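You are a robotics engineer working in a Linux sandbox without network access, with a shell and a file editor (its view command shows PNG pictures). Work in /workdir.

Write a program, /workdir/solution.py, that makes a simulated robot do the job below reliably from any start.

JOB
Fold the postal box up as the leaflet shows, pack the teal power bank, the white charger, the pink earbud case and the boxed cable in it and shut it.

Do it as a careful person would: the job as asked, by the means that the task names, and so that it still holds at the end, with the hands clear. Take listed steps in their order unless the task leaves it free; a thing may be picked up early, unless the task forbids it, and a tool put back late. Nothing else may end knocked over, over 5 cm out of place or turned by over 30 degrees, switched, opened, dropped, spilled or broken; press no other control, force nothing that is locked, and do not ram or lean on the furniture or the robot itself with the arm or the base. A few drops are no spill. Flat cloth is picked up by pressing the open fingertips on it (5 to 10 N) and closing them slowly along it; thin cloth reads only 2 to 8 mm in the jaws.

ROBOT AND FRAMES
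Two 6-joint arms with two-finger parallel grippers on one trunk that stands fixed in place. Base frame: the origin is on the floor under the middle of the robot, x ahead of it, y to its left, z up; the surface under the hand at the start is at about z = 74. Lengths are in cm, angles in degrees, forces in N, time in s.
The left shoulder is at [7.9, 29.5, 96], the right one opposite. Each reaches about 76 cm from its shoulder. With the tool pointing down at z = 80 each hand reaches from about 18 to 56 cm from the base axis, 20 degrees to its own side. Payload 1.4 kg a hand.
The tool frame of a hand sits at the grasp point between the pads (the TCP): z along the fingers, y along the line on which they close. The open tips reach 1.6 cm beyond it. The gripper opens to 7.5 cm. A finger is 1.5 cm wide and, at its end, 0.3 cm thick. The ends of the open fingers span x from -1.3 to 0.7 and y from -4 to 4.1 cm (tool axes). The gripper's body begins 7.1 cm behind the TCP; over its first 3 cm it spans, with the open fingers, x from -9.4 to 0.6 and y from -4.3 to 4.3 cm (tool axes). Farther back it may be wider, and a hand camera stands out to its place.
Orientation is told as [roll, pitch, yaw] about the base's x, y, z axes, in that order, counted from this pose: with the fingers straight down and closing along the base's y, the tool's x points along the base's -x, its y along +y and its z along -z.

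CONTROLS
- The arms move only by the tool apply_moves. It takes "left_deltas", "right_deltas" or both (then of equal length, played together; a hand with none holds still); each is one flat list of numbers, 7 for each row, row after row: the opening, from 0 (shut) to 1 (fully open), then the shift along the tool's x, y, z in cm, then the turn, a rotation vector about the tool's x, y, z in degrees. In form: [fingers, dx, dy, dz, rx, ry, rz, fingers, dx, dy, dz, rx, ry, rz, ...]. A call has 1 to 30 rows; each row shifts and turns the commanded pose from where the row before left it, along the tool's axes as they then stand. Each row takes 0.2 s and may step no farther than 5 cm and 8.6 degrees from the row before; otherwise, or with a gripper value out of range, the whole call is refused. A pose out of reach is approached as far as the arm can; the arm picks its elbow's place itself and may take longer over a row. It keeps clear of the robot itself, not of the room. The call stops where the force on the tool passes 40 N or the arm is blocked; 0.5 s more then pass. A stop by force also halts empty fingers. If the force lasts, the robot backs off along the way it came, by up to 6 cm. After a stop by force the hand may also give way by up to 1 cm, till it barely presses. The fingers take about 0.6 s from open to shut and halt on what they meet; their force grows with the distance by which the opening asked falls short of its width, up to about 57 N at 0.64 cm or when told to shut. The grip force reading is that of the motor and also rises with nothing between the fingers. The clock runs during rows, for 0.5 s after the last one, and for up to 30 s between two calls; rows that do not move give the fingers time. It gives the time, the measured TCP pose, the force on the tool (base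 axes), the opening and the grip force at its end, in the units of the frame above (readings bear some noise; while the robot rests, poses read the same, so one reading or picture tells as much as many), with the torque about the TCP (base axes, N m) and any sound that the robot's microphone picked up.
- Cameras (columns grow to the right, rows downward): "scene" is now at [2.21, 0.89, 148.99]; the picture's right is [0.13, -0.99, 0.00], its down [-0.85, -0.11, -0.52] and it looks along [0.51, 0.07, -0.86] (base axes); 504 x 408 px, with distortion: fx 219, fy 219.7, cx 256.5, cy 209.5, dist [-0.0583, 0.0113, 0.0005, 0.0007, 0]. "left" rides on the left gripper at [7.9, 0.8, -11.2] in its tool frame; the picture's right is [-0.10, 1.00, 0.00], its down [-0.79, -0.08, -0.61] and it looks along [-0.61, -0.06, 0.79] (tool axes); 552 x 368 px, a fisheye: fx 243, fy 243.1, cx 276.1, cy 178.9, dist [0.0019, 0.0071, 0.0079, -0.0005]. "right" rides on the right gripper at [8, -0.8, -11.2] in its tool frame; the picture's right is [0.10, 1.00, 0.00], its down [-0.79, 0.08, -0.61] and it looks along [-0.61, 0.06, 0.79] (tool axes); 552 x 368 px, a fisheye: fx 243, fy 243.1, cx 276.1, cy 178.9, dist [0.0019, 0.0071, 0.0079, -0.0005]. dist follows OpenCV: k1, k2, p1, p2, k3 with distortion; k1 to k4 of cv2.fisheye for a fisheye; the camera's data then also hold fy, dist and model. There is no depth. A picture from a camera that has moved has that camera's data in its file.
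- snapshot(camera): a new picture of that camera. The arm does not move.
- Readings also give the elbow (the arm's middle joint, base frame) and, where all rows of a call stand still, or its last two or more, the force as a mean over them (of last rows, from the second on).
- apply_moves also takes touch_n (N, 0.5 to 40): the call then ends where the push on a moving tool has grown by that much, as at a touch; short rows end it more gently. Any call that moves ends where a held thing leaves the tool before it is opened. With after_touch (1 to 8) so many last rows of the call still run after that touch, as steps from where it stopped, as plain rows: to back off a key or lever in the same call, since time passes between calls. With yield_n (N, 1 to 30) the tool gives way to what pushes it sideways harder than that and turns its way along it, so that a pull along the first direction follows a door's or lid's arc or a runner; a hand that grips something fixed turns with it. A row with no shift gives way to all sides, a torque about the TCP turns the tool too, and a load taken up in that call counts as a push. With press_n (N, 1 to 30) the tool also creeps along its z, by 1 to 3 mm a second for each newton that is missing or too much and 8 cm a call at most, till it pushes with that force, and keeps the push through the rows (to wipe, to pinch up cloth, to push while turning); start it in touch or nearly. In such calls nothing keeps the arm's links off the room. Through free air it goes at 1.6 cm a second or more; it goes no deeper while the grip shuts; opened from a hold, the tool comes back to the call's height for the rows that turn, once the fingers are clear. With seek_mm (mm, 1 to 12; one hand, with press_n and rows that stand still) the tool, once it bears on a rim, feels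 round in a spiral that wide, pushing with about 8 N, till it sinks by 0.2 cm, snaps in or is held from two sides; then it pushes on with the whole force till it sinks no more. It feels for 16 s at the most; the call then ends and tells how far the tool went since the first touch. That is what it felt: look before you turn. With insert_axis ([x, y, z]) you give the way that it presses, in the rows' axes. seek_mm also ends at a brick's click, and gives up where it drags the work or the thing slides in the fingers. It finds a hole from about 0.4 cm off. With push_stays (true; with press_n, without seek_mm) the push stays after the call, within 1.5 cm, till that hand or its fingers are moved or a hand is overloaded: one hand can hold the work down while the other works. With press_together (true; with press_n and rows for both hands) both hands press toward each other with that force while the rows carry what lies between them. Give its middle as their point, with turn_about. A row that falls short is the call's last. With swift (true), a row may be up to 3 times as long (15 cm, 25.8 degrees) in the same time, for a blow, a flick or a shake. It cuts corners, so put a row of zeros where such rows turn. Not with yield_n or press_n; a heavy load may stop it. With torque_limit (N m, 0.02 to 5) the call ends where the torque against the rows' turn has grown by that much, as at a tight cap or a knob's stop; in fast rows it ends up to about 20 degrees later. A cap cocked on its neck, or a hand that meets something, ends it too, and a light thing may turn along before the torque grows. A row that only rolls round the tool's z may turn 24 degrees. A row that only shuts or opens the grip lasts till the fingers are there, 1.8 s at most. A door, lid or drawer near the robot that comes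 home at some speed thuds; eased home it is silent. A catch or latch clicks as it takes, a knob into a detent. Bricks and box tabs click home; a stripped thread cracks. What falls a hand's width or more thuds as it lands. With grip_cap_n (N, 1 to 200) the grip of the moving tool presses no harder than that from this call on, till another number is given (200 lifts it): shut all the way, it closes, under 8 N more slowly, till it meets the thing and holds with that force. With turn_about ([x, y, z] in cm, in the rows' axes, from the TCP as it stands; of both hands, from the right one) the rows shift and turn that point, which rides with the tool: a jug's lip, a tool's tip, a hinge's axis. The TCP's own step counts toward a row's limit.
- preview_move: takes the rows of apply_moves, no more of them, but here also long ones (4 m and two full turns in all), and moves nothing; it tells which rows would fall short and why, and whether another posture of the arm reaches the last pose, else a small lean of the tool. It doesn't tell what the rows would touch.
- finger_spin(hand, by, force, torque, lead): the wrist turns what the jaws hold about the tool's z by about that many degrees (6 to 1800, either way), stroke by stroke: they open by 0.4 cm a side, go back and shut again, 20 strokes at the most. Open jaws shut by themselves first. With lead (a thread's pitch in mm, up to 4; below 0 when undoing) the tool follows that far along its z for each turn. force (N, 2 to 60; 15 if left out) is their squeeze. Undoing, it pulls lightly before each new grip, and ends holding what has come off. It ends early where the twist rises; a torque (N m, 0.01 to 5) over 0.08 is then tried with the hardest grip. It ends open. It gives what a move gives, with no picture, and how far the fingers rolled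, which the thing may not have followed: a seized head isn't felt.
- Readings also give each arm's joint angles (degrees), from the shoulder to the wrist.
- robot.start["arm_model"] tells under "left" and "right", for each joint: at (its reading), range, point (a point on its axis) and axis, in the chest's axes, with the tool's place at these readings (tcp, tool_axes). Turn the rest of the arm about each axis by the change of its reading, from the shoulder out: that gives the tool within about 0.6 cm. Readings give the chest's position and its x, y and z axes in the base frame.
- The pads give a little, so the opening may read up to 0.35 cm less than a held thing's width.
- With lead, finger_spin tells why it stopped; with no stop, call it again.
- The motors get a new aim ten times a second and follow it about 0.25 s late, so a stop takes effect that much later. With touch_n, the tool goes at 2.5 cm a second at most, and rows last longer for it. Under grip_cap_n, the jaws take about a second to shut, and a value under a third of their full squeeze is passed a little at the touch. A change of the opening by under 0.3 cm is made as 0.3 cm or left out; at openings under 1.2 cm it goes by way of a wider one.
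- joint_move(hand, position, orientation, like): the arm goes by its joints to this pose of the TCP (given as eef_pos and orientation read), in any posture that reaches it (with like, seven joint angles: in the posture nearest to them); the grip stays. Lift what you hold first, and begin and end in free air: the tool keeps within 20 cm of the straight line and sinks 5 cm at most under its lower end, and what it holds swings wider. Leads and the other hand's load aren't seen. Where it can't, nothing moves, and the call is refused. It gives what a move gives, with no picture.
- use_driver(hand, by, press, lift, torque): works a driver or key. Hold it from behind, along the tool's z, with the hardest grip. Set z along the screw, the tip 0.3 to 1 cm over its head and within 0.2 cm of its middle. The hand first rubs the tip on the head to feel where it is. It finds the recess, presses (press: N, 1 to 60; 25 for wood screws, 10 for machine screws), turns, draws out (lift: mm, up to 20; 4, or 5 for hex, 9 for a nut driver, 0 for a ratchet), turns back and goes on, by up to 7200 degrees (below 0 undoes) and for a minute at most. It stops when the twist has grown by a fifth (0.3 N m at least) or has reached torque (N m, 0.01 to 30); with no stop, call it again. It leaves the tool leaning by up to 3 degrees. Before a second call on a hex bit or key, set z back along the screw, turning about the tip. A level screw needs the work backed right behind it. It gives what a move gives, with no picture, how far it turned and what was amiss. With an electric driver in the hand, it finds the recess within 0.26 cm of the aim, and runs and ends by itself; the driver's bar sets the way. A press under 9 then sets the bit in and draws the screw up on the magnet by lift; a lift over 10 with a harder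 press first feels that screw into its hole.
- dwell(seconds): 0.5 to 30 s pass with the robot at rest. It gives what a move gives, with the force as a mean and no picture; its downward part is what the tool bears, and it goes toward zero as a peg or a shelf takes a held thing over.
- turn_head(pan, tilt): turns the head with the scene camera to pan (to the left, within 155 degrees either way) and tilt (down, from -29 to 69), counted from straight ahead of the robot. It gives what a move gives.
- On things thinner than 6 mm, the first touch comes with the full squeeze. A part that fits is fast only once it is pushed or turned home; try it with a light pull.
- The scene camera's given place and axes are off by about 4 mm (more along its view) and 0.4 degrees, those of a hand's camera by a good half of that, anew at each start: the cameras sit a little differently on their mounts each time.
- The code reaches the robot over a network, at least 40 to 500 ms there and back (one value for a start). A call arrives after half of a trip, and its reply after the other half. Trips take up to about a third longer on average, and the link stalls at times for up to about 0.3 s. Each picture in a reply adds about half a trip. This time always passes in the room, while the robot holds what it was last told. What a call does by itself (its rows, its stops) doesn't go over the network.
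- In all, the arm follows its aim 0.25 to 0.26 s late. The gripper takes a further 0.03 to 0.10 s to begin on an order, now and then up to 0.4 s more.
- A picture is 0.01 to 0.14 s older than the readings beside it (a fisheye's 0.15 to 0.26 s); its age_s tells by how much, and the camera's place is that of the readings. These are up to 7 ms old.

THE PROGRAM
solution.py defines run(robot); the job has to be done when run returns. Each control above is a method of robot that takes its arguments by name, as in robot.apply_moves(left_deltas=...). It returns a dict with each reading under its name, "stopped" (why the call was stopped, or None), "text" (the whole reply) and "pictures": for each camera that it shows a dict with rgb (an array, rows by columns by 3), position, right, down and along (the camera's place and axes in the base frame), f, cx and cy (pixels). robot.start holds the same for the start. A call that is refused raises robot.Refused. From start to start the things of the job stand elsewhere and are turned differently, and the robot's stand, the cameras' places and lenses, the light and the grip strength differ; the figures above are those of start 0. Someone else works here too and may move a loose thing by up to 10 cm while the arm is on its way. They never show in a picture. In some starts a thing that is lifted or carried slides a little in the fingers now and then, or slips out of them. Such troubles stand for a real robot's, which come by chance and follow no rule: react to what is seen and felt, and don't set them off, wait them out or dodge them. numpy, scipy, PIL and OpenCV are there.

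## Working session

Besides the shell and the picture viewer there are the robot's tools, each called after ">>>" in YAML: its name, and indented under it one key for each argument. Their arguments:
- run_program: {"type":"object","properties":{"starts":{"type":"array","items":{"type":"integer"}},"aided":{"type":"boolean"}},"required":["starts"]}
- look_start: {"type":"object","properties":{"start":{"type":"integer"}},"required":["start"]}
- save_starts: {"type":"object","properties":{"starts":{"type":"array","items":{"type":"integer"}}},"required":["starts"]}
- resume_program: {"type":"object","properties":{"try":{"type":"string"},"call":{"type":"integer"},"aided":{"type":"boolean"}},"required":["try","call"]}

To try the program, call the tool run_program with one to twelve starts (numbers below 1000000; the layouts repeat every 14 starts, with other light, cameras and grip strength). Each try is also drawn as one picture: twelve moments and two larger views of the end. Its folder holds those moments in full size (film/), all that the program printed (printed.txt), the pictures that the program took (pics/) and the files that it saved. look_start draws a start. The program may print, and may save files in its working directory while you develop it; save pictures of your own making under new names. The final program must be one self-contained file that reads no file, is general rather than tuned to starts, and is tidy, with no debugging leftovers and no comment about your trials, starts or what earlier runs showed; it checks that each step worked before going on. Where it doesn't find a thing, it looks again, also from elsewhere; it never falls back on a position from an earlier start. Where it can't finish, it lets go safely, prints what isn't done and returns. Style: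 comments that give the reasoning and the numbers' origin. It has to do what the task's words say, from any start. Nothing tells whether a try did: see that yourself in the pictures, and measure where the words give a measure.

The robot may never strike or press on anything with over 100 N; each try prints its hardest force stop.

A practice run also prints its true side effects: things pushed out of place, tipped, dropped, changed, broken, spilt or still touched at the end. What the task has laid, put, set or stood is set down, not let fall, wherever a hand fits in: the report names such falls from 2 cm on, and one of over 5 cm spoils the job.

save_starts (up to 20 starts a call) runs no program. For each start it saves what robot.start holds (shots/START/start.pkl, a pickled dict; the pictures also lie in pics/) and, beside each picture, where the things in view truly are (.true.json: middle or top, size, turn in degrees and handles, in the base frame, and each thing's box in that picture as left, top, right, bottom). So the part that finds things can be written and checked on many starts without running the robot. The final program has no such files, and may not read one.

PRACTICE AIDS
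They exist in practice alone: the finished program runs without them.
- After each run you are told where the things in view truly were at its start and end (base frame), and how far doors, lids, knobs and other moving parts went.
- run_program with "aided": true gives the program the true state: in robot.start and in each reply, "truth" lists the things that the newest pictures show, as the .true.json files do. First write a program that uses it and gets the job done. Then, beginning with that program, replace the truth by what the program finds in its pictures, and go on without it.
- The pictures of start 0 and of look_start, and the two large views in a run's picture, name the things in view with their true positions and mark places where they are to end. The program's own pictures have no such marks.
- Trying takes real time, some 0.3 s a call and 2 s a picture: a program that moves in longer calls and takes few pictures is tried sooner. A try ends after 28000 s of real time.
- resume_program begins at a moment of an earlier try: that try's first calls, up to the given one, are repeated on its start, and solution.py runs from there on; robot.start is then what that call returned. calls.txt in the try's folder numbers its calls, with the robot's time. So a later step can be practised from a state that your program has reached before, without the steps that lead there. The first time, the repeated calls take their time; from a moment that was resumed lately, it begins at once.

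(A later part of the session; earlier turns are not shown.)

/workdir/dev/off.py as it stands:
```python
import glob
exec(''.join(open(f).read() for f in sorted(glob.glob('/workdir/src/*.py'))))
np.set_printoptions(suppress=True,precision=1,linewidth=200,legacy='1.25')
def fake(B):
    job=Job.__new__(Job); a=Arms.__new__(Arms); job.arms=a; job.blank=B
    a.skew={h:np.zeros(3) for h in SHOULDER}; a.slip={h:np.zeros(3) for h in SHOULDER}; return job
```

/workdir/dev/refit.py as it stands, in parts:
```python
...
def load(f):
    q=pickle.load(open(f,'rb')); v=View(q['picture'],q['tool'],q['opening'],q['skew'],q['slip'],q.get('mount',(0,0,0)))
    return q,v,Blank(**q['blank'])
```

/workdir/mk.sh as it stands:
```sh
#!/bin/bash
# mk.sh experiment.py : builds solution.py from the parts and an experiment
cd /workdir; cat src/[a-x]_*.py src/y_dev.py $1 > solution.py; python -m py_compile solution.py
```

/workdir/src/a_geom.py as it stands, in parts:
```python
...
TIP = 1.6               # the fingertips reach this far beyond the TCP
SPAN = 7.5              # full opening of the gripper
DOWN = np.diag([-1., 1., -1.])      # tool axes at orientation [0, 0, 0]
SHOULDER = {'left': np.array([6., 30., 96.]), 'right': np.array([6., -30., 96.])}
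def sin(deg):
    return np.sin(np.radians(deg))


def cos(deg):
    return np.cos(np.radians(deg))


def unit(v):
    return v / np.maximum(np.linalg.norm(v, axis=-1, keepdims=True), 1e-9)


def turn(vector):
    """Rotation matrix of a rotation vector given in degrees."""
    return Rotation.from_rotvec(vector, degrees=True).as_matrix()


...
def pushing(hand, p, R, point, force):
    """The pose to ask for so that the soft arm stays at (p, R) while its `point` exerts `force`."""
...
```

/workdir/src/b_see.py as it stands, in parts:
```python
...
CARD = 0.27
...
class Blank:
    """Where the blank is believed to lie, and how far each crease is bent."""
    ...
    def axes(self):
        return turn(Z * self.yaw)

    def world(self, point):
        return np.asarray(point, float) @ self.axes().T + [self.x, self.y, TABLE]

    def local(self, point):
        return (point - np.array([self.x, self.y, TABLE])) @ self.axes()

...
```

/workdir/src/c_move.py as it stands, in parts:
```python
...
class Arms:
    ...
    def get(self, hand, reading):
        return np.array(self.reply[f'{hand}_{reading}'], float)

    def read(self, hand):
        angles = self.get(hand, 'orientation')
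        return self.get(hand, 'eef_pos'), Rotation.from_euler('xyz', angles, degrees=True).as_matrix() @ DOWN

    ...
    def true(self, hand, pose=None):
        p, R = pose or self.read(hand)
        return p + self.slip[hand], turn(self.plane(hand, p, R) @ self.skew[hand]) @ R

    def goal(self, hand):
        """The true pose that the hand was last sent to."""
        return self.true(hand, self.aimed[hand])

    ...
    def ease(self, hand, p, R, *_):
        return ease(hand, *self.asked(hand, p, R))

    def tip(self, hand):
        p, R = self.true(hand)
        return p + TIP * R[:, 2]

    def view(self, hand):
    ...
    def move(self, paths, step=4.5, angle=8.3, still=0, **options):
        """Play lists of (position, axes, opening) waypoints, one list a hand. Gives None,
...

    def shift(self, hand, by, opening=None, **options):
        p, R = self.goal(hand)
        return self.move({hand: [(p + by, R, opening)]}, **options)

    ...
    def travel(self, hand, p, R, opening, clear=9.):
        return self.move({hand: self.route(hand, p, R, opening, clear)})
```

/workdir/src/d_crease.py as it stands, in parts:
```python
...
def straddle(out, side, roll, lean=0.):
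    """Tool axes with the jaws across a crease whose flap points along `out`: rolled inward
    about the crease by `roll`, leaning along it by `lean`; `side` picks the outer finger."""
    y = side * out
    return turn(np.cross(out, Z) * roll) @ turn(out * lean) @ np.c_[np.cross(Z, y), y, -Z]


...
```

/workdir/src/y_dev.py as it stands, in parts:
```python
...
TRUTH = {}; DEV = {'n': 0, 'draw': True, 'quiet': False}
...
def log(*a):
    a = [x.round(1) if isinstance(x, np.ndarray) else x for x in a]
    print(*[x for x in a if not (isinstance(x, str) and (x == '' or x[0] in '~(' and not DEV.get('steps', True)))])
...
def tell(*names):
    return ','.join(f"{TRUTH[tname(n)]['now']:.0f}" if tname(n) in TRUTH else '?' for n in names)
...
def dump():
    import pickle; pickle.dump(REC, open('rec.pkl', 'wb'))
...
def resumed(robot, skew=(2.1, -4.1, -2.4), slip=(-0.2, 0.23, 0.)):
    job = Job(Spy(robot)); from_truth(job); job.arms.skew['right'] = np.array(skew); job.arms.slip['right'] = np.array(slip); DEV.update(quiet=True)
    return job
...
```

View /workdir/runs/065_start0/film.png

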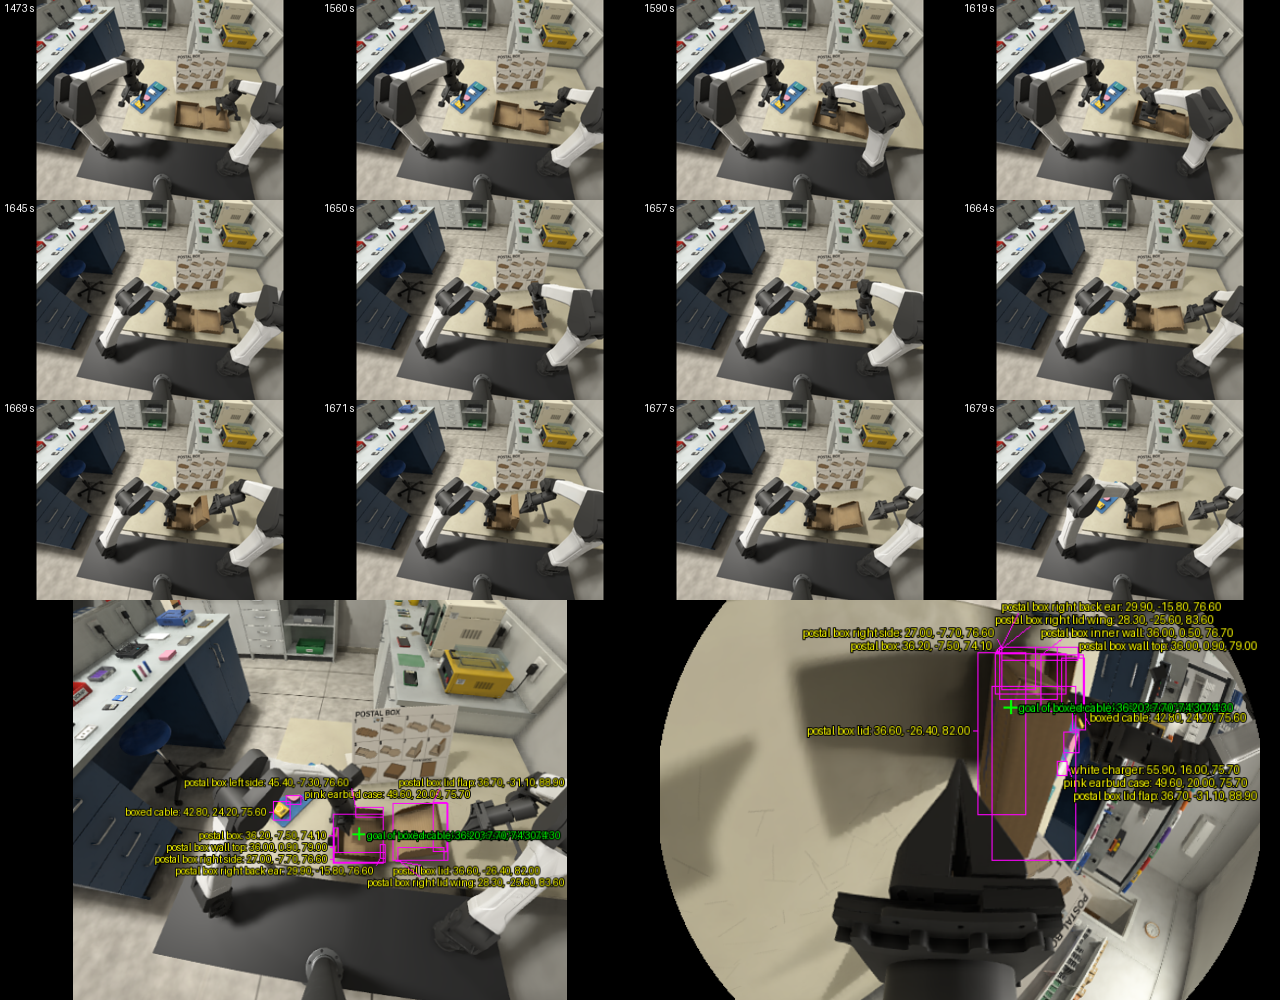

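```bash
cd /workdir; cat > tmp/r.py <<'E'
exec(open('dev/off.py').read())
import json,glob
for s in range(14):
    T={}
    for f in glob.glob(f'shots/{s}/pics/*.true.json'):
        d=json.load(open(f)); d=d['things'] if isinstance(d,dict) else d
        for t in d: T[t['name']]=t
    out=[]
    for n in ('teal power bank','white charger','pink earbud case','boxed cable'):
        t=T[n]; c=np.array(t['centre']); yaw=t['yaw']
        rad=np.degrees(np.arctan2(c[1]-30,c[0]-6)); d=np.hypot(c[0]-6,c[1]-30)
        ok=''
        for flip in (0,180):
            es=[]
            for pitch in (20,45):
                R=turn(Z*(yaw-90+flip))@turn(-Y*pitch)@DOWN
                es.append(ease('left',c+[0,0,0.9]-0*R[:,2],R))
            ok+='/'+''.join('+' if e>3 else '-' for e in es)
        out.append(f"{n[:4]} {c[0]:.0f},{c[1]:.0f} d{d:.0f} a{(yaw-rad+90)%180-90:.0f}{ok}")
    print(s,' | '.join(out), 'yaw',round(T['work tray']['yaw']))
print(T['teal power bank'],T['work tray'])
E
python tmp/r.py
```

```text
0 teal 63,12 d60 a-14/--/-- | whit 56,16 d52 a-16/++/+- | pink 50,20 d45 a-19/++/+- | boxe 43,24 d37 a-23/++/-- yaw 148Traceback (most recent call last):
  File "/workdir/tmp/r.py", line 20, in <module>
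    print(s,' | '.join(out), 'yaw',round(T['work tray']['yaw']))
                                         ~^^^^^^^^^^^^^
KeyError: 'work tray'
```

```bash
cd /workdir; sed -i "s/, 'yaw',round(T\['work tray'\]\['yaw'\]))/, 'yaw',round(yaw))/; s/print(T\['teal power bank'\],T\['work tray'\])/print(T['teal power bank'])/" tmp/r.py; python tmp/r.py; python - <<'E'
import cv2,numpy as np
ims=[cv2.resize(cv2.imread(f'/workdir/shots/{s}/pics/000_scene.png')[90:290,110:400],None,fx=1.1,fy=1.1) for s in range(12)]
cv2.imwrite('/workdir/tmp/m.png',np.vstack([np.hstack(ims[i:i+4]) for i in (0,4,8)]))
E
```

```text
0 teal 63,12 d60 a-14/--/-- | whit 56,16 d52 a-16/++/+- | pink 50,20 d45 a-19/++/+- | boxe 43,24 d37 a-23/++/-- yaw 148
1 teal 55,29 d49 a12/+-/++ | whit 47,27 d41 a14/+-/++ | pink 40,26 d34 a17/+-/++ | boxe 32,25 d27 a21/--/++ yaw -170
2 teal 40,28 d34 a-22/--/++ | whit 47,24 d41 a-18/+-/++ | pink 54,21 d48 a-15/+-/++ | boxe 61,17 d56 a-13/--/-- yaw -26
3 teal 50,21 d45 a35/++/-- | whit 58,24 d52 a30/++/-- | pink 64,27 d58 a27/-+/-- | boxe 72,31 d66 a23/--/-- yaw 24
4 teal 61,16 d57 a4/--/-- | whit 53,17 d49 a4/++/++ | pink 46,18 d42 a5/++/++ | boxe 38,20 d33 a6/+-/++ yaw 169
5 teal 58,8 d56 a-9/--/-- | whit 51,12 d48 a-11/++/+- | pink 44,16 d41 a-13/++/+- | boxe 38,21 d33 a-16/++/+- yaw 148
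6 teal 53,15 d49 a23/++/-- | whit 61,16 d57 a20/-+/-- | pink 68,16 d64 a18/--/-- | boxe 76,17 d71 a16/--/-- yaw 5
7 teal 33,19 d29 a32/++/-- | whit 40,20 d36 a25/++/-- | pink 48,21 d43 a21/++/+- | boxe 56,23 d50 a17/++/+- yaw 9
8 teal 69,14 d65 a24/--/-- | whit 61,13 d58 a27/--/-+ | pink 54,12 d51 a31/--/++ | boxe 46,10 d44 a36/--/++ yaw -170
9 teal 61,16 d57 a-3/--/-- | whit 53,18 d49 a-3/++/++ | pink 46,21 d41 a-4/++/++ | boxe 39,23 d33 a-5/++/+- yaw 163
10 teal 38,33 d32 a-35/--/++ | whit 45,29 d39 a-28/--/++ | pink 52,26 d46 a-24/--/++ | boxe 59,22 d53 a-20/--/++ yaw -29
11 teal 69,9 d66 a16/--/-- | whit 61,9 d59 a19/--/-- | pink 54,10 d52 a21/--/++ | boxe 46,10 d44 a25/--/++ yaw 178
12 teal 64,10 d62 a-1/--/-- | whit 57,12 d54 a-1/--/-- | pink 50,15 d47 a-1/++/++ | boxe 42,17 d39 a-1/++/++ yaw 160
13 teal 59,19 d54 a-13/-+/-- | whit 52,22 d46 a-15/++/+- | pink 45,25 d39 a-18/++/+- | boxe 38,29 d32 a-23/++/-- yaw 155
{'name': 'teal power bank', 'centre': [59.1, 18.7, 75.7], 'size': [5.6, 9.2, 2.0], 'yaw': 155.0, 'tilt': 0, 'foot_top_z': [74.7, 76.7], 'box': [218, 194, 265, 228]}
```

View /workdir/tmp/m.png

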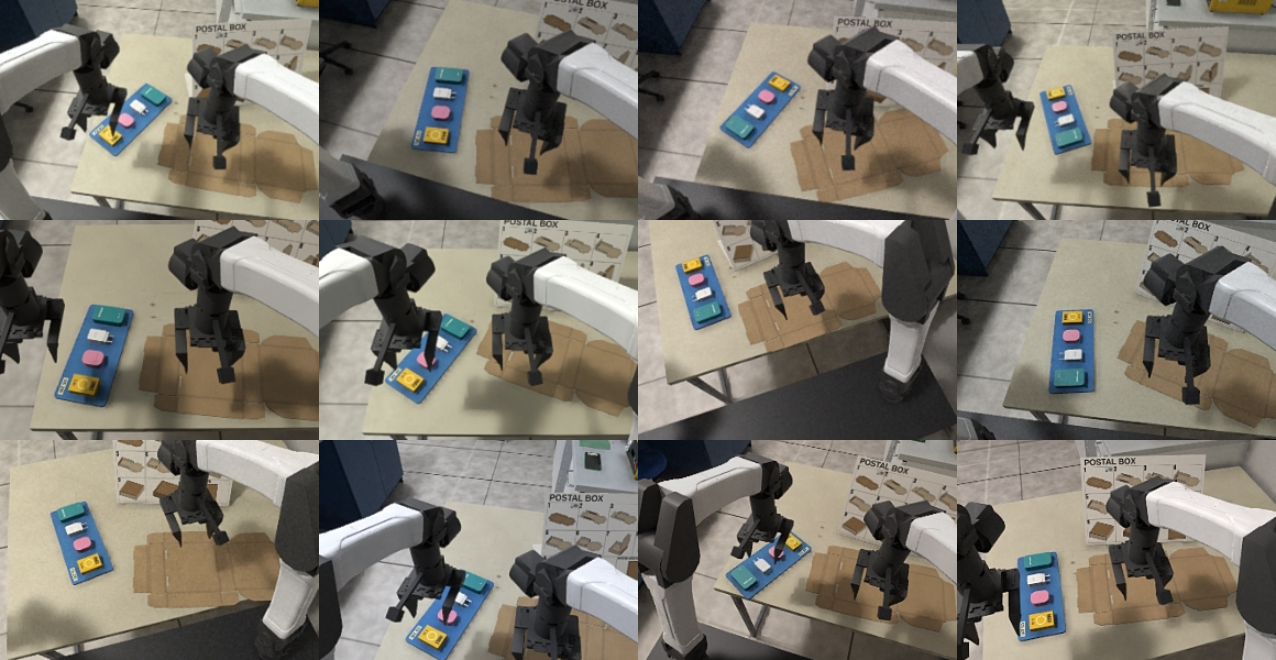

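```bash
cd /workdir; cat > tmp/r.py <<'E'
exec(open('dev/off.py').read())
# reach of a closed fingertip on an item's top, jaws in the radial plane
for lean in (0,15,25,35,45,55,65):
  o=[]
  for side in (1,-1):
    best=0
    for d in np.arange(45,80,0.5):
        out=np.array([cos(-15),sin(-15),0]); R=straddle(out,side,-lean)
        p=np.array([6,30,76.7])+d*out-TIP*R[:,2]
        if min(ease('left',p,R),ease('left',p+3*Z,R))>3: best=d
    lo=min([d for d in np.arange(30,80,0.5) if ease('left',np.array([6,30,76.7])+d*out-TIP*R[:,2],R)>3] or [0])
    o.append((lo,best,R[:,2].round(2)))
  print(lean,o)
for bx,by in ((36.5,-8),(41,-8),(41,-5),(36.5,-12)):
    B=Blank(bx,by,0); o=[]
    for u,v,cam in ((-2.8,-4.3,180),(5,-3.6,90),(-3.3,2.6,180),(4.3,3.4,180)):
        R=turn(Z*(cam-180))@turn(-Y*20)@DOWN
        o.append([round(ease('left',B.world([u,v,z])-TIP*R[:,2],R)) for z in (0.6,7,10)])
    print(bx,by,o)
E
python tmp/r.py
```

```text
0 [(30.0, 52.5, array([ 0.,  0., -1.])), (30.0, 52.5, array([ 0.,  0., -1.]))]
15 [(30.0, 0, array([-0.2,  0.1, -1. ])), (30.0, 0, array([-0.2,  0.1, -1. ]))]
25 [(30.0, 0, array([-0.4,  0.1, -0.9])), (30.0, 0, array([-0.4,  0.1, -0.9]))]
35 [(30.0, 0, array([-0.6,  0.1, -0.8])), (30.0, 0, array([-0.6,  0.1, -0.8]))]
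45 [(0, 0, array([-0.7,  0.2, -0.7])), (0, 0, array([-0.7,  0.2, -0.7]))]
55 [(0, 0, array([-0.8,  0.2, -0.6])), (0, 0, array([-0.8,  0.2, -0.6]))]
65 [(0, 0, array([-0.9,  0.2, -0.4])), (0, 0, array([-0.9,  0.2, -0.4]))]
36.5 -8 [[44, 33, 27], [34, 25, 17], [57, 46, 41], [52, 42, 36]]
41 -8 [[39, 28, 21], [-5, -9, -13], [54, 43, 38], [46, 35, 30]]
41 -5 [[46, 35, 30], [23, 6, -3], [59, 48, 42], [52, 41, 36]]
36.5 -12 [[30, 20, 6], [-4, -8, -12], [50, 40, 34], [44, 34, 28]]
```

```bash
cd /workdir; sed -i 's/side,-lean/side,lean/' tmp/r.py; sed -i 's/,R\[:,2\].round(2)//' tmp/r.py; python tmp/r.py | head -7
```

```text
0 [(30.0, 52.5), (30.0, 52.5)]
15 [(30.0, 59.0), (30.0, 59.0)]
25 [(30.0, 63.5), (30.0, 63.5)]
35 [(30.0, 67.5), (30.0, 67.5)]
45 [(30.0, 71.5), (30.0, 71.5)]
55 [(33.0, 74.0), (33.0, 74.0)]
65 [(42.5, 75.5), (42.5, 75.5)]
```

```bash
cd /workdir; cat > tmp/r.py <<'E'
exec(open('dev/off.py').read())
for bx,by in ((36.5,-8),(41,-8),(41,-5),(36.5,-12),(41,-12)):
    B=Blank(bx,by,0); o=[]
    for u,v,cam in ((2.9,-3.7,180),(-4.9,-3.7,90),(3.7,2.9,180),(-4,3.4,180)):
        R=turn(Z*(cam-180))@turn(-Y*20)@DOWN
        o.append([round(ease('left',B.world([u,v,z])-TIP*R[:,2],R)) for z in (0.6,7,10)])
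    print(bx,by,o)
E
python tmp/r.py
python - <<'E'
import re
s=open('/workdir/src/c_move.py').read()
s=s.replace('''    def shift(self, hand, by''','''    def settle(self, hand, p, R, opening, lag=0., **options):
        """Go to a pose in free air, asking for as much more as the soft joints fall short by.
        Gives that extra, which also suits poses near by."""
        for _ in range(3):
            stopped = self.move({hand: [(p + lag, R, opening)]}, step=1.5, **options)
            miss = p - self.true(hand)[0]
            if stopped or np.linalg.norm(miss) < 0.2:
                break
            lag = lag + 0.8 * np.clip(miss, -1, 1)
        return lag

    def shift(self, hand, by''')
open('/workdir/src/c_move.py','w').write(s)
E
cat > tmp/e.py <<'E'
SIZE = {'teal power bank': (9.2, 5.6, 2.0), 'white charger': (7.4, 3.6, 2.0), 'pink earbud case': (5.6, 4.4, 2.1), 'boxed cable': (7.0, 4.8, 1.8)}
SLOT = {'teal power bank': (2.9, -3.7, 180), 'white charger': (-4.9, -3.7, 90), 'pink earbud case': (-4, 3.4, 180), 'boxed cable': (3.7, 2.9, 180)}
def keep(job, tag):
    import pickle
    v = job.arms.view('left'); DEV['n'] += 1
    pickle.dump(dict(picture=v.picture, tool=v.tool, opening=v.opening, skew=v.skew, slip=v.slip, mount=v.mount, tag=tag, truth=dict(TRUTH)), open(f"i{DEV['n']:03d}.pkl", 'wb'))
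def item(n):
    t = TRUTH[n]; return np.array(t['centre']), t['yaw'] + 90, t['tilt']
def hand(point, cam, rise):
    R = turn(Z * (cam - 180)) @ turn(-Y * 20) @ DOWN
    return point + rise * Z - TIP * R[:, 2], R
def run(robot):
    job = resumed(robot); a = job.arms; DEV['steps'] = False; a.skew['left'] = np.array([.9, -1., -1.6]); L = 'left'
    job.blank.bent.update({'front wall': 89, 'wall top': 83, 'inner wall': 96, 'near front ear': 90, 'far front ear': 90, 'back wall': 30})
    for n in ('boxed cable', 'pink earbud case', 'white charger', 'teal power bank'):
        robot.snapshot(camera='scene'); c, yaw, _ = item(n); l, w, h = SIZE[n]
        if np.hypot(*(c - SHOULDER[L])[:2]) > 53:
            out = unit((c - SHOULDER[L]) * [1, 1, 0]); R = straddle(out, 1, 45); top = c + h / 2 * Z
            at = lambda back, up, F=0: (*pushing(L, top - back * out + up * Z - TIP * R[:, 2], R, top - back * out, -F * Z), 0)
            a.travel(L, *at(0, 5)[:2], SPAN, clear=7); keep(job, 'drag'); lag = a.settle(L, *at(0, 1.5)); log('lag', lag, a.get(L, 'ft_force'))
            for F in (0, 7): a.move({L: [(at(0, 0, F)[0] + lag, *at(0, 0, F)[1:])]}, step=0.5); log(F, a.tip(L) - top, a.get(L, 'ft_force'))
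            for back in (4, 8, 12):
                a.move({L: [(at(back, 0, F)[0] + lag, *at(back, 0, F)[1:])]}, step=1); robot.snapshot(camera=L); job.robot.snapshot(camera='scene'); log(back, a.tip(L) - top, a.get(L, 'ft_force'), item(n)[0] - c, item(n)[1:], TRUTH['work tray']['centre'])
            a.move({L: [at(12, 5)]}, step=2); job.robot.snapshot(camera='scene'); c, yaw, _ = item(n)
        foot = c - (h / 2 - 0.55) * Z
        cam = max((yaw, yaw + 180), key=lambda k: min(a.ease(L, *hand(foot, k, r)) for r in (0, 6)))
        a.travel(L, *hand(foot, cam, 6), SPAN, clear=7); keep(job, 'above')
        lag = a.settle(L, *hand(foot, cam, 2.5), SPAN); keep(job, 'close'); lag = a.settle(L, *hand(foot, cam, 0), SPAN, lag); log(n, round(cam % 360), 'lag', lag, a.tip(L) - foot, a.get(L, 'ft_force'))
        p, R = a.goal(L); a.move({L: [(p, R, 0)]}, still=6, grip_cap_n=22); job.robot.snapshot(camera=L); log(' grip', a.get(L, 'gripper_width'), a.get(L, 'grip_force'), item(n)[0] - c)
        a.move({L: [(p + 3 * Z, R, 0)]}, step=1.5); keep(job, 'held'); log(' held', item(n)[0] - a.tip(L), item(n)[1:])
        u, v, k = SLOT[n]; goal = job.blank.world([u, v, CARD + 0.55]); k += job.blank.yaw
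        a.travel(L, *hand(goal, k, 6.5), 0, clear=7.3); keep(job, 'over'); lag = a.settle(L, *hand(goal, k, 5.5), 0); log(' over', job.blank.local(item(n)[0]), item(n)[1:], lag, a.get(L, 'ft_force'))
        lag = a.settle(L, *hand(goal, k, 0.2), 0, lag); job.robot.snapshot(camera=L); log(' down', job.blank.local(item(n)[0]), item(n)[1:], lag, a.get(L, 'ft_force'))
        p, R = a.goal(L); a.move({L: [(p, R, w + 0.7)]}, still=3); a.move({L: [(p + 7 * Z, R, None)]}, step=1.5); keep(job, 'left'); log(' left', job.blank.local(item(n)[0]), item(n)[1:], TRUTH['postal box']['centre'])
E
./mk.sh tmp/e.py
```

```text
36.5 -8 [[38, 27, 20], [57, 46, 41], [52, 42, 36], [59, 48, 42]]
41 -8 [[9, -4, -7], [50, 40, 34], [46, 35, 29], [56, 45, 40]]
41 -5 [[35, 27, 19], [55, 44, 39], [52, 41, 36], [61, 49, 44]]
36.5 -12 [[-2, -7, -11], [50, 40, 34], [44, 33, 27], [52, 41, 36]]
41 -12 [[-15, -19, -23], [36, 28, 21], [29, 18, 0], [49, 38, 33]]
```

>>> resume_program:
  try: "runs/065_start0"
  call: 1956
  aided: true

```text
start 0: the program ran to its end; ended at 1791 s after 108 calls; force stops 0; side effects: none; picture: runs/066_start0/film.png
truly, at the start (base frame, cm): postal box middle [42.1, -12.9, 74.1], turned 176.0 degrees; teal power bank middle [62.7, 11.8, 75.7], turned 148.0 degrees; postal box inside top [42.0, -13.1, 74.3], turned 176.0 degrees; white charger middle [55.9, 16.0, 75.7], turned 148.0 degrees; pink earbud case middle [49.6, 20.0, 75.7], turned 148.0 degrees; boxed cable middle [42.8, 24.2, 75.6], turned 148.0 degrees; postal box right side middle [30.5, -12.1, 74.1], turned to 0.0 degrees (shut 90.0, open 0.0); postal box right front ear middle [31.3, -0.9, 74.1], turned to -0.0 degrees (shut 90.0, open 0.0); postal box front wall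 middle [42.8, -1.8, 74.1], turned to -0.0 degrees (shut 90.0, open 0.0); postal box wall top middle [43.0, 0.9, 74.1], turned to -0.0 degrees (shut 90.0, open 0.0); postal box inner wall middle [43.2, 3.6, 74.1], turned to 0.0 degrees (shut 90.0, open 0.0); postal box right back ear middle [29.8, -23.1, 74.1], turned to 0.0 degrees (shut 90.0, open 0.0); postal box back wall middle [41.3, -23.9, 74.1], turned to -0.0 degrees (shut 90.0, open 0.0); work tray middle [52.9, 18.4, 74.3], turned 148.0 degrees; postal box left side middle [53.6, -13.7, 74.1], turned to 0.0 degrees (shut 90.0, open 0.0); postal box left front ear middle [54.4, -2.5, 74.1], turned to -0.0 degrees (shut 90.0, open 0.0)
truly, at the end (base frame, cm): postal box middle [36.2, -7.4, 74.1], turned -179.0 degrees; teal power bank middle [61.4, 12.1, 75.7], turned 140.0 degrees; postal box inside top [36.2, -7.6, 74.3], turned -179.0 degrees; white charger middle [31.9, -10.9, 75.3], turned 1.0 degrees; pink earbud case middle [32.4, -3.6, 75.3], turned 91.0 degrees; boxed cable middle [40.1, -3.9, 75.2], turned 91.0 degrees; postal box lid flap middle [36.6, -31.1, 88.8], turned to 90.4 degrees (shut 90.0, open 0.0); work tray middle [52.9, 18.4, 74.3], turned 148.0 degrees; postal box lid middle [36.5, -26.4, 81.9], turned to 12.3 degrees (shut 90.0, open 0.0); postal box right lid wing middle [28.2, -25.5, 83.5], turned to 100.2 degrees (shut 90.0, open 0.0); postal box left lid wing middle [44.8, -25.2, 83.5], turned to 102.5 degrees (shut 90.0, open 0.0); postal box back wall middle [36.4, -18.2, 75.3], turned to 29.3 degrees (shut 90.0, open 0.0); postal box right back ear middle [29.8, -15.7, 76.6], turned to 93.5 degrees (shut 90.0, open 0.0); postal box left side middle [45.4, -7.2, 76.6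], turned to 88.8 degrees (shut 90.0, open 0.0); postal box left back ear middle [42.8, -15.7, 76.6], turned to 89.0 degrees (shut 90.0, open 0.0); postal box wall top middle [36.0, 0.9, 79.0], turned to 83.0 degrees (shut 90.0, open 0.0)
truly, parts that move: postal box right side turns from 90 (shut) to 0 (open) degrees: 0 at the start, 0 to 88.8 on the way, 88.8 at the end; postal box right front ear turns from 90 (shut) to 0 (open) degrees: -0 at the start, -0 to 89.6 on the way, 89.6 at the end; postal box front wall turns from 90 (shut) to 0 (open) degrees: -0 at the start, -0 to 89.4 on the way, 89.4 at the end; postal box wall top turns from 90 (shut) to 0 (open) degrees: -0 at the start, -0 to 83 on the way, 83 at the end; postal box inner wall turns from 90 (shut) to 0 (open) degrees: 0 at the start, 0 to 96 on the way, 96 at the end; postal box right back ear turns from 90 (shut) to 0 (open) degrees: 0 at the start, 0 to 172 on the way, 93.5 at the end; postal box back wall turns from 90 (shut) to 0 (open) degrees: -0 at the start, -0.2 to 77.6 on the way, 29.3 at the end; postal box left side turns from 90 (shut) to 0 (open) degrees: 0 at the start, 0 to 88.8 on the way, 88.8 at the end
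boxed cable 238 lag [-0.1  0.1 -0.4] [ 0.2 -0.1  0.1] [0.3 0.6 0.2]
 grip 4.8 19.3 [0. 0. 0.]
 held [-0.3  0.   0.2] (238.0, 0)
 over [3.9 3.5 6.2] (181.0, 1) [-0.2  0.  -0.3] [ 0.7 -0.4 -0.4]
 down [4.  3.5 1.2] (181.0, 1) [-0.2  0.  -0.3] [-1.2  1.3  3.1]
 left [4.  3.5 1.2] (181.0, 0) [36.2, -7.5, 74.1]
pink earbud case 238 lag [-0.2  0.1 -0.4] [ 0.1 -0.   0.1] [0.6 0.4 0. ]
 grip 4.4 19.8 [-0.1  0.1  0. ]
 held [-0.2  0.1  0.5] (237.0, 0)
 over [-3.9  4.   6.4] (181.0, 1) [-0.1  0.1 -0.2] [ 0.5 -1.1 -0.2]
 down [-3.7  4.   1.4] (181.0, 1) [-0.1  0.1 -0.2] [ 0.   0.5 -0.2]
 left [-3.7  4.   1.3] (181.0, 0) [36.2, -7.4, 74.1]
white charger 238 lag [-0.3  0.1 -0.7] [-0.   0.  -0.1] [-2.4  1.3 -0.3]
 grip 3.6 20.9 [-0.1  0.   0. ]
 held [-0.3  0.1  0.3] (238.0, 1)
 over [-4.5 -3.2  6.5] (91.0, 2) [-0.1 -0.1 -0.2] [-0.5  1.   0.2]
 down [-4.4 -3.3  1.3] (91.0, 1) [-0.4  0.1 -0.6] [0.  0.3 7.9]
 left [-4.4 -3.3  1.3] (91.0, 0) [36.2, -7.4, 74.1]
lag [-0.2  0.1 -0.6] [0.  0.2 0.9]
0 [ 0.4 -0.   0.5] [-0.8  0.9  2.3]
7 [ 0.2 -0.1  0. ] [-3.2  0.8  8.5]
4 [-3.2  1.   0.2] [ 2.5 -0.8  2.8] [-0.9  0.3  0. ] (232.0, 0) [52.9, 18.4, 74.3]
8 [-8.7  2.9 -1.7] [ 1.  -1.8 -1.8] [-1.3  0.3  0. ] (230.0, 0) [52.9, 18.4, 74.3]
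12 [-12.5   4.1  -1.6] [ 0.8  0.  -1.1] [-1.3  0.3  0. ] (230.0, 0) [52.9, 18.4, 74.3]
   STOP travel<run<<module> left hand OOR: row 23 (row 23: the arm can't take that pose from this posture; short by 0.2 cm and 5.0 degrees
   STOP settle<run<<module> left hand OOR: row 1 (row 1: the arm can't take that pose from this posture; short by 1.3 cm and 4.0 degrees)
   STOP settle<run<<module> left hand OOR: row 1 (row 1: the arm can't take that pose from this posture; short by 1.0 cm and 2.0 degrees)
```

```bash
cd /workdir; grep -n "" runs/066_start0/calls.txt | tail -22 | head -14; python - <<'E'
s=open('/workdir/tmp/e.py').read()
a=s.index("            out = unit((c - SHOULDER"); b=s.index("        foot = c - (h")
s=s[:a]+'''            out = np.array([cos(yaw + 90), sin(yaw + 90), 0]); out *= np.sign(out @ (c - SHOULDER[L])); R = straddle(out, 1, 50); top = c + h / 2 * Z + (w / 2 + 1.2) * out - 0.6 * Z
            at = lambda back, up, F=0: (*pushing(L, top - back * out + up * Z - TIP * R[:, 2], R, top - back * out, -F * Z), 0)
            a.travel(L, *at(0, 5)[:2], SPAN, clear=7); keep(job, 'drag'); lag = a.settle(L, *at(0, 2)); log('lag', lag, a.get(L, 'ft_force'))
            for F in (0, 9): a.move({L: [(at(0, 0, F)[0] + lag, *at(0, 0, F)[1:])]}, step=0.5); log(F, a.tip(L) - top, a.get(L, 'ft_force'))
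            for back in (2, 4, 8, 12):
                a.move({L: [(at(back, 0, F)[0] + lag, *at(back, 0, F)[1:])]}, step=1); robot.snapshot(camera=L); job.robot.snapshot(camera='scene'); log(back, a.tip(L) - top, a.get(L, 'ft_force'), item(n)[0] - c, item(n)[1:], TRUTH['work tray']['centre'])
            a.move({L: [at(11, 5)]}, step=2); job.robot.snapshot(camera='scene'); c, yaw, _ = item(n)
'''+s[b:]
s=s.replace("for n in ('boxed cable', 'pink earbud case', 'white charger', 'teal power bank')","for n in ('teal power bank',)")
open('/workdir/tmp/e.py','w').write(s)
E
./mk.sh tmp/e.py
```

```text
2043:2043 1770.5 s apply_moves
2044:2044 1771.5 s apply_moves
2045:2045 1772.7 s apply_moves
2046:2046 1774.1 s apply_moves
2047:2047 1775.5 s apply_moves
2048:2048 1775.7 s snapshot
2049:2049 1775.8 s snapshot
2050:2050 1777.3 s apply_moves
2051:2051 1777.4 s snapshot
2052:2052 1777.6 s snapshot
2053:2053 1779.1 s apply_moves
2054:2054 1779.2 s snapshot
2055:2055 1779.3 s snapshot
2056:2056 1780.8 s apply_moves
```

```bash
cd /workdir; sed -n 2034,2043p runs/066_start0/calls.txt | tr '\n' ';'
```

```text
2034 1759.5 s snapshot;2035 1761.8 s apply_moves;2036 1763.4 s apply_moves;2037 1764.5 s dwell;2038 1764.7 s snapshot;2039 1764.8 s snapshot;2040 1767.7 s apply_moves;2041 1768.8 s dwell;2042 1769.0 s snapshot;2043 1770.5 s apply_moves;
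```

>>> resume_program:
  try: "runs/066_start0"
  call: 2038
  aided: true

```text
start 0: the program ran to its end; ended at 1815 s after 52 calls; force stops 0; side effects: none; picture: runs/067_start0/film.png
truly, at the start (base frame, cm): postal box middle [42.1, -12.9, 74.1], turned 176.0 degrees; teal power bank middle [62.7, 11.8, 75.7], turned 148.0 degrees; postal box inside top [42.0, -13.1, 74.3], turned 176.0 degrees; white charger middle [55.9, 16.0, 75.7], turned 148.0 degrees; pink earbud case middle [49.6, 20.0, 75.7], turned 148.0 degrees; boxed cable middle [42.8, 24.2, 75.6], turned 148.0 degrees; postal box right side middle [30.5, -12.1, 74.1], turned to 0.0 degrees (shut 90.0, open 0.0); postal box right front ear middle [31.3, -0.9, 74.1], turned to -0.0 degrees (shut 90.0, open 0.0); postal box front wall middle [42.8, -1.8, 74.1], turned to -0.0 degrees (shut 90.0, open 0.0); postal box wall top middle [43.0, 0.9, 74.1], turned to -0.0 degrees (shut 90.0, open 0.0); postal box inner wall middle [43.2, 3.6, 74.1], turned to 0.0 degrees (shut 90.0, open 0.0); postal box right back ear middle [29.8, -23.1, 74.1], turned to 0.0 degrees (shut 90.0, open 0.0); postal box back wall middle [41.3, -23.9, 74.1], turned to -0.0 degrees (shut 90.0, open 0.0); work tray middle [52.9, 18.4, 74.3], turned 148.0 degrees; postal box left side middle [53.6, -13.7, 74.1], turned to 0.0 degrees (shut 90.0, open 0.0); postal box left front ear middle [54.4, -2.5, 74.1], turned to -0.0 degrees (shut 90.0, open 0.0)
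truly, at the end (base frame, cm): postal box middle [36.2, -7.5, 74.1], turned -179.0 degrees; teal power bank middle [39.3, -10.6, 75.3], turned 91.0 degrees; postal box inside top [36.2, -7.7, 74.3], turned -179.0 degrees; white charger middle [31.9, -10.8, 75.3], turned 0.0 degrees; pink earbud case middle [32.4, -3.6, 75.3], turned 91.0 degrees; boxed cable middle [40.1, -3.9, 75.2], turned 91.0 degrees; postal box lid flap middle [36.8, -31.2, 88.8], turned to 90.4 degrees (shut 90.0, open 0.0); postal box left back ear middle [42.9, -15.7, 76.6], turned to 89.0 degrees (shut 90.0, open 0.0); postal box left side middle [45.4, -7.3, 76.6], turned to 88.8 degrees (shut 90.0, open 0.0); postal box back wall middle [36.5, -18.3, 75.3], turned to 29.4 degrees (shut 90.0, open 0.0); postal box right back ear middle [29.9, -15.8, 76.6], turned to 93.5 degrees (shut 90.0, open 0.0); postal box wall top middle [36.0, 0.9, 79.0], turned to 83.0 degrees (shut 90.0, open 0.0); postal box inner wall middle [36.0, 0.5, 76.7], turned to 96.0 degrees (shut 90.0, open 0.0); postal box lid middle [36.6, -26.4, 82.0], turned to 12.4 degrees (shut 90.0, open 0.0); postal box right side middle [27.0, -7.7, 76.6], turned to 88.8 degrees (shut 90.0, open 0.0); postal box front wall middle [36.0, 1.2, 76.6], turned to 89.4 degrees (shut 90.0, open 0.0)
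truly, parts that move: postal box right side turns from 90 (shut) to 0 (open) degrees: 0 at the start, 0 to 88.8 on the way, 88.8 at the end; postal box right front ear turns from 90 (shut) to 0 (open) degrees: -0 at the start, -0 to 89.6 on the way, 89.6 at the end; postal box front wall turns from 90 (shut) to 0 (open) degrees: -0 at the start, -0 to 89.5 on the way, 89.4 at the end; postal box wall top turns from 90 (shut) to 0 (open) degrees: -0 at the start, -0 to 83 on the way, 83 at the end; postal box inner wall turns from 90 (shut) to 0 (open) degrees: 0 at the start, 0 to 96 on the way, 96 at the end; postal box right back ear turns from 90 (shut) to 0 (open) degrees: 0 at the start, 0 to 93.5 on the way, 93.5 at the end; postal box back wall turns from 90 (shut) to 0 (open) degrees: -0 at the start, -0 to 29.5 on the way, 29.4 at the end; postal box left side turns from 90 (shut) to 0 (open) degrees: 0 at the start, 0 to 88.8 on the way, 88.8 at the end
lag [-0.3  0.2 -0.7] [-0.6 -0.2  0.6]
0 [ 0.1 -0.1  0.2] [-2.3  1.2  3.4]
9 [ 0.2 -0.2 -0.1] [-1.8  0.6  8.6]
2 [-1.2  0.7  0.1] [ 3.9 -1.4  5.8] [-1.3  0.7  0. ] (237.0, 0) [52.9, 18.4, 74.3]
4 [-2.9  1.7  0. ] [ 1.5 -1.2  6.5] [-3.   1.7  0. ] (237.0, 0) [52.9, 18.4, 74.3]
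8 [-6.5  3.9  0. ] [ 2.7 -1.1  5.2] [-6.5  3.8  0. ] (236.0, 0) [52.9, 18.4, 74.3]
12 [-9.9  6.  -0. ] [ 1.7 -0.5  5.8] [-9.9  6.   0. ] (236.0, 0) [52.9, 18.4, 74.3]
teal power bank 235 lag [ 0.   0.1 -0.2] [-0.  -0.   0.1] [-1.3  0.8  0.7]
 grip 5.6 21.3 [-0.1  0.1  0. ]
 held [-0.2  0.1  0.4] (235.0, 1)
 over [ 2.9 -3.3  6.2] (181.0, 1) [ 0.2  0.1 -0.1] [ 0.1 -1.5 -0.2]
 down [ 3.  -3.2  1.3] (181.0, 1) [ 0.2  0.  -0.2] [-0.3  1.2  4.1]
 left [ 3.  -3.2  1.3] (181.0, 0) [36.2, -7.5, 74.1]
```

```bash
cd /workdir; tail -1 runs/067_start0/calls.txt; cat > tmp/e.py <<'E'
def lidstate(job, tag=''):
    for c in ('scene', 'left', 'right'): job.robot.snapshot(camera=c)
    b = TRUTH['postal box']; a = job.arms
    log(tag, tell('back wall', 'lid', 'tuck'), '|', tell('near wing', 'far wing'), '|', tell('near back ear', 'far back ear'), job.blank.local(a.tip('right'))[1:] + [8.68, 0], a.get('right', 'ft_force').round(), b['centre'][:2], round(b['yaw'] % 360 - 180), b['tilt'])
def run(robot):
    job = resumed(robot); a = job.arms; DEV['steps'] = False; a.skew['left'] = np.array([.9, -1., -1.6]); B = job.blank
    def at(v, z, lean=45, F=0):
        R = B.axes() @ straddle(-Y, -1, -lean); pt = B.world([0, -8.68 + v, z])
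        return (*pushing('right', pt - TIP * R[:, 2], R, pt, -F * Z), 0)
    R = B.axes() @ straddle(Y, 1, -30); a.travel('left', B.world([0, 14, 10]), R, SPAN)
    a.move({'right': [at(-18 * cos(28), 18 * sin(28))]}, step=2); lidstate(job, 'under')
    for th in (60, 85, 100): a.move({'right': [at(-18 * cos(t), 18 * sin(t)) for t in (th - 14, th)]}, step=1.5); lidstate(job, th)
    for e in (60, 45, 30, 22, 17, 13, 9, 5, 2): a.move({'right': [at(13.1 * cos(e), 5.1 + 13.1 * sin(e), min(45, 20 + e / 2))]}, step=1); lidstate(job, e)
    for F in (0, 10, 20): a.move({'right': [at(13.1, 5.1, 20, F)]}, step=0.5); lidstate(job, f'F{F}')
    a.move({'right': [at(13.1, 5.5, 20), at(12, 9, 20), at(8, 14, 20)]}, step=1); lidstate(job, 'off')
E
./mk.sh tmp/e.py
```

```text
2090 1815.2 s snapshot
```

>>> resume_program:
  try: "runs/067_start0"
  call: 2090
  aided: true

```text
start 0: the program ran to its end; ended at 1847 s after 65 calls; force stops 3, the hardest at 48 N; side effects: return box lid is still touched; picture: runs/068_start0/film.png
truly, at the start (base frame, cm): postal box middle [42.1, -12.9, 74.1], turned 176.0 degrees; teal power bank middle [62.7, 11.8, 75.7], turned 148.0 degrees; postal box inside top [42.0, -13.1, 74.3], turned 176.0 degrees; white charger middle [55.9, 16.0, 75.7], turned 148.0 degrees; pink earbud case middle [49.6, 20.0, 75.7], turned 148.0 degrees; boxed cable middle [42.8, 24.2, 75.6], turned 148.0 degrees; postal box right side middle [30.5, -12.1, 74.1], turned to 0.0 degrees (shut 90.0, open 0.0); postal box right front ear middle [31.3, -0.9, 74.1], turned to -0.0 degrees (shut 90.0, open 0.0); postal box front wall middle [42.8, -1.8, 74.1], turned to -0.0 degrees (shut 90.0, open 0.0); postal box wall top middle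 [43.0, 0.9, 74.1], turned to -0.0 degrees (shut 90.0, open 0.0); postal box inner wall middle [43.2, 3.6, 74.1], turned to 0.0 degrees (shut 90.0, open 0.0); postal box right back ear middle [29.8, -23.1, 74.1], turned to 0.0 degrees (shut 90.0, open 0.0); postal box back wall middle [41.3, -23.9, 74.1], turned to -0.0 degrees (shut 90.0, open 0.0); work tray middle [52.9, 18.4, 74.3], turned 148.0 degrees; postal box left side middle [53.6, -13.7, 74.1], turned to 0.0 degrees (shut 90.0, open 0.0); postal box left front ear middle [54.4, -2.5, 74.1], turned to -0.0 degrees (shut 90.0, open 0.0)
truly, at the end (base frame, cm): postal box middle [35.8, -6.7, 74.1], turned -178.0 degrees; postal box lid flap middle [35.4, 0.9, 81.0], turned to 91.4 degrees (shut 90.0, open 0.0); postal box lid middle [35.8, -7.4, 80.9], turned to 75.2 degrees (shut 90.0, open 0.0); postal box wall top middle [35.4, 1.7, 78.9], turned to 95.0 degrees (shut 90.0, open 0.0); postal box front wall middle [35.4, 2.0, 76.6], turned to 89.4 degrees (shut 90.0, open 0.0); postal box right lid wing middle [27.4, -7.0, 79.2], turned to 100.2 degrees (shut 90.0, open 0.0); postal box right side middle [26.6, -7.1, 76.6], turned to 89.7 degrees (shut 90.0, open 0.0); postal box left side middle [44.9, -6.3, 76.6], turned to 89.7 degrees (shut 90.0, open 0.0); postal box back wall middle [36.1, -15.3, 76.6], turned to 90.6 degrees (shut 90.0, open 0.0); postal box right back ear middle [29.7, -15.1, 76.6], turned to 93.7 degrees (shut 90.0, open 0.0); work tray middle [52.9, 18.4, 74.3], turned 148.0 degrees; box leaflet middle [73.4, -21.8, 87.3], turned -76.0 degrees
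truly, parts that move: postal box right side turns from 90 (shut) to 0 (open) degrees: 0 at the start, 0 to 89.7 on the way, 89.7 at the end; postal box right front ear turns from 90 (shut) to 0 (open) degrees: -0 at the start, -0 to 89.6 on the way, 89.6 at the end; postal box front wall turns from 90 (shut) to 0 (open) degrees: -0 at the start, -0 to 89.4 on the way, 89.4 at the end; postal box wall top turns from 90 (shut) to 0 (open) degrees: -0 at the start, -0 to 95 on the way, 95 at the end; postal box inner wall turns from 90 (shut) to 0 (open) degrees: 0 at the start, 0 to 96 on the way, 96 at the end; postal box right back ear turns from 90 (shut) to 0 (open) degrees: 0 at the start, 0 to 93.8 on the way, 93.7 at the end; postal box back wall turns from 90 (shut) to 0 (open) degrees: -0 at the start, -0 to 90.7 on the way, 90.6 at the end; postal box left side turns from 90 (shut) to 0 (open) degrees: 0 at the start, 0 to 89.7 on the way, 89.7 at the end
under 29,12,90 | 100,102 | 94,89 [-16.    8.4] [-1.  1.  0.] [36.2, -7.5] 1 0
60 46,16,90 | 100,102 | 94,89 [-9.  15.4] [ 2. -0. -0.] [36.2, -7.5] 1 0
85 67,22,90 | 100,102 | 94,89 [-1.9 17.7] [ 2. -1. -0.] [36.2, -7.5] 1 0
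100 82,26,90 | 100,102 | 94,89 [ 3.2 17.6] [ 0. -0.  0.] [36.2, -7.5] 1 0
60 90,29,90 | 100,102 | 94,90 [ 6.6 16.6] [ 2. -1. -0.] [36.2, -7.5] 1 0
45 90,44,90 | 100,102 | 94,90 [ 9.2 14.5] [ 1. -1.  0.] [36.2, -7.5] 1 0
30 90,58,90 | 100,102 | 94,90 [11.2 11.9] [-1.  0.  2.] [36.2, -7.5] 1 0
22 90,67,90 | 100,102 | 94,90 [12.1 10.2] [ 1.  0. -0.] [36.2, -7.5] 1 0
17 90,71,90 | 100,102 | 94,90 [12.4  9.2] [-1. -2.  0.] [36.2, -7.5] 1 0
13 90,75,90 | 100,102 | 94,90 [12.7  8.4] [-2. -2.  3.] [36.2, -7.5] 1 0
9 91,75,90 | 100,102 | 94,90 [13.   8.2] [ 0. -8. 18.] [36.2, -7.2] 1 0
5 91,75,91 | 100,102 | 94,90 [13.  8.] [  2. -12.  27.] [36.2, -7.2] 1 0
2 91,75,91 | 100,102 | 94,90 [12.9  7.6] [  2. -13.  33.] [36.2, -7.2] 1 0
   STOP run<<module><_run_code stopped in row 1 (right hand): force 44 N 
F0 91,75,91 | 100,102 | 94,90 [13.2  8.3] [ 2. -4. 15.] [36.1, -7.0] 1 0
   STOP run<<module><_run_code stopped in row 7 (right hand): force 48 N 
F10 91,75,91 | 100,102 | 94,90 [13.3  8.3] [ 1. -3. 11.] [35.9, -6.8] 2 0
   STOP run<<module><_run_code stopped in row 7 (right hand): force 44 N
```

```bash
cd /workdir; python - <<'E'
s=open('/workdir/tmp/e.py').read()
a=s.index("    for th in (60, 85, 100)")
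s=s[:a]+'''    a.move({'right': [at(-18 * cos(t), 18 * sin(t)) for t in (45, 60, 75, 88, 100)] + [at(13.1 * cos(e), 5.1 + 13.1 * sin(e), min(45, 20 + e / 2)) for e in (60, 45, 30, 22)]}, step=1.5); lidstate(job, 22)
    for v, z in ((11.7, 9.4), (11.6, 8.7), (11.7, 8.0), (11.9, 7.2), (12.6, 6.4), (13.1, 5.6)):
        a.move({'right': [at(v, z, 25)]}, step=0.6); lidstate(job, (v, z))
        if a.get('right', 'ft_force')[2] > 15: break
    else:
        for F in (0, 10, 20): a.move({'right': [at(13.1, 5.1, 20, F)]}, step=0.5); lidstate(job, f'F{F}')
    a.move({'right': [at(13.1, 6, 20), at(12, 9, 20), at(8, 14, 20)]}, step=1); lidstate(job, 'off')
    robot.dwell(seconds=10); lidstate(job, 'later')
'''
open('/workdir/tmp/e.py','w').write(s)
E
./mk.sh tmp/e.py
```

```text
(no output)
```

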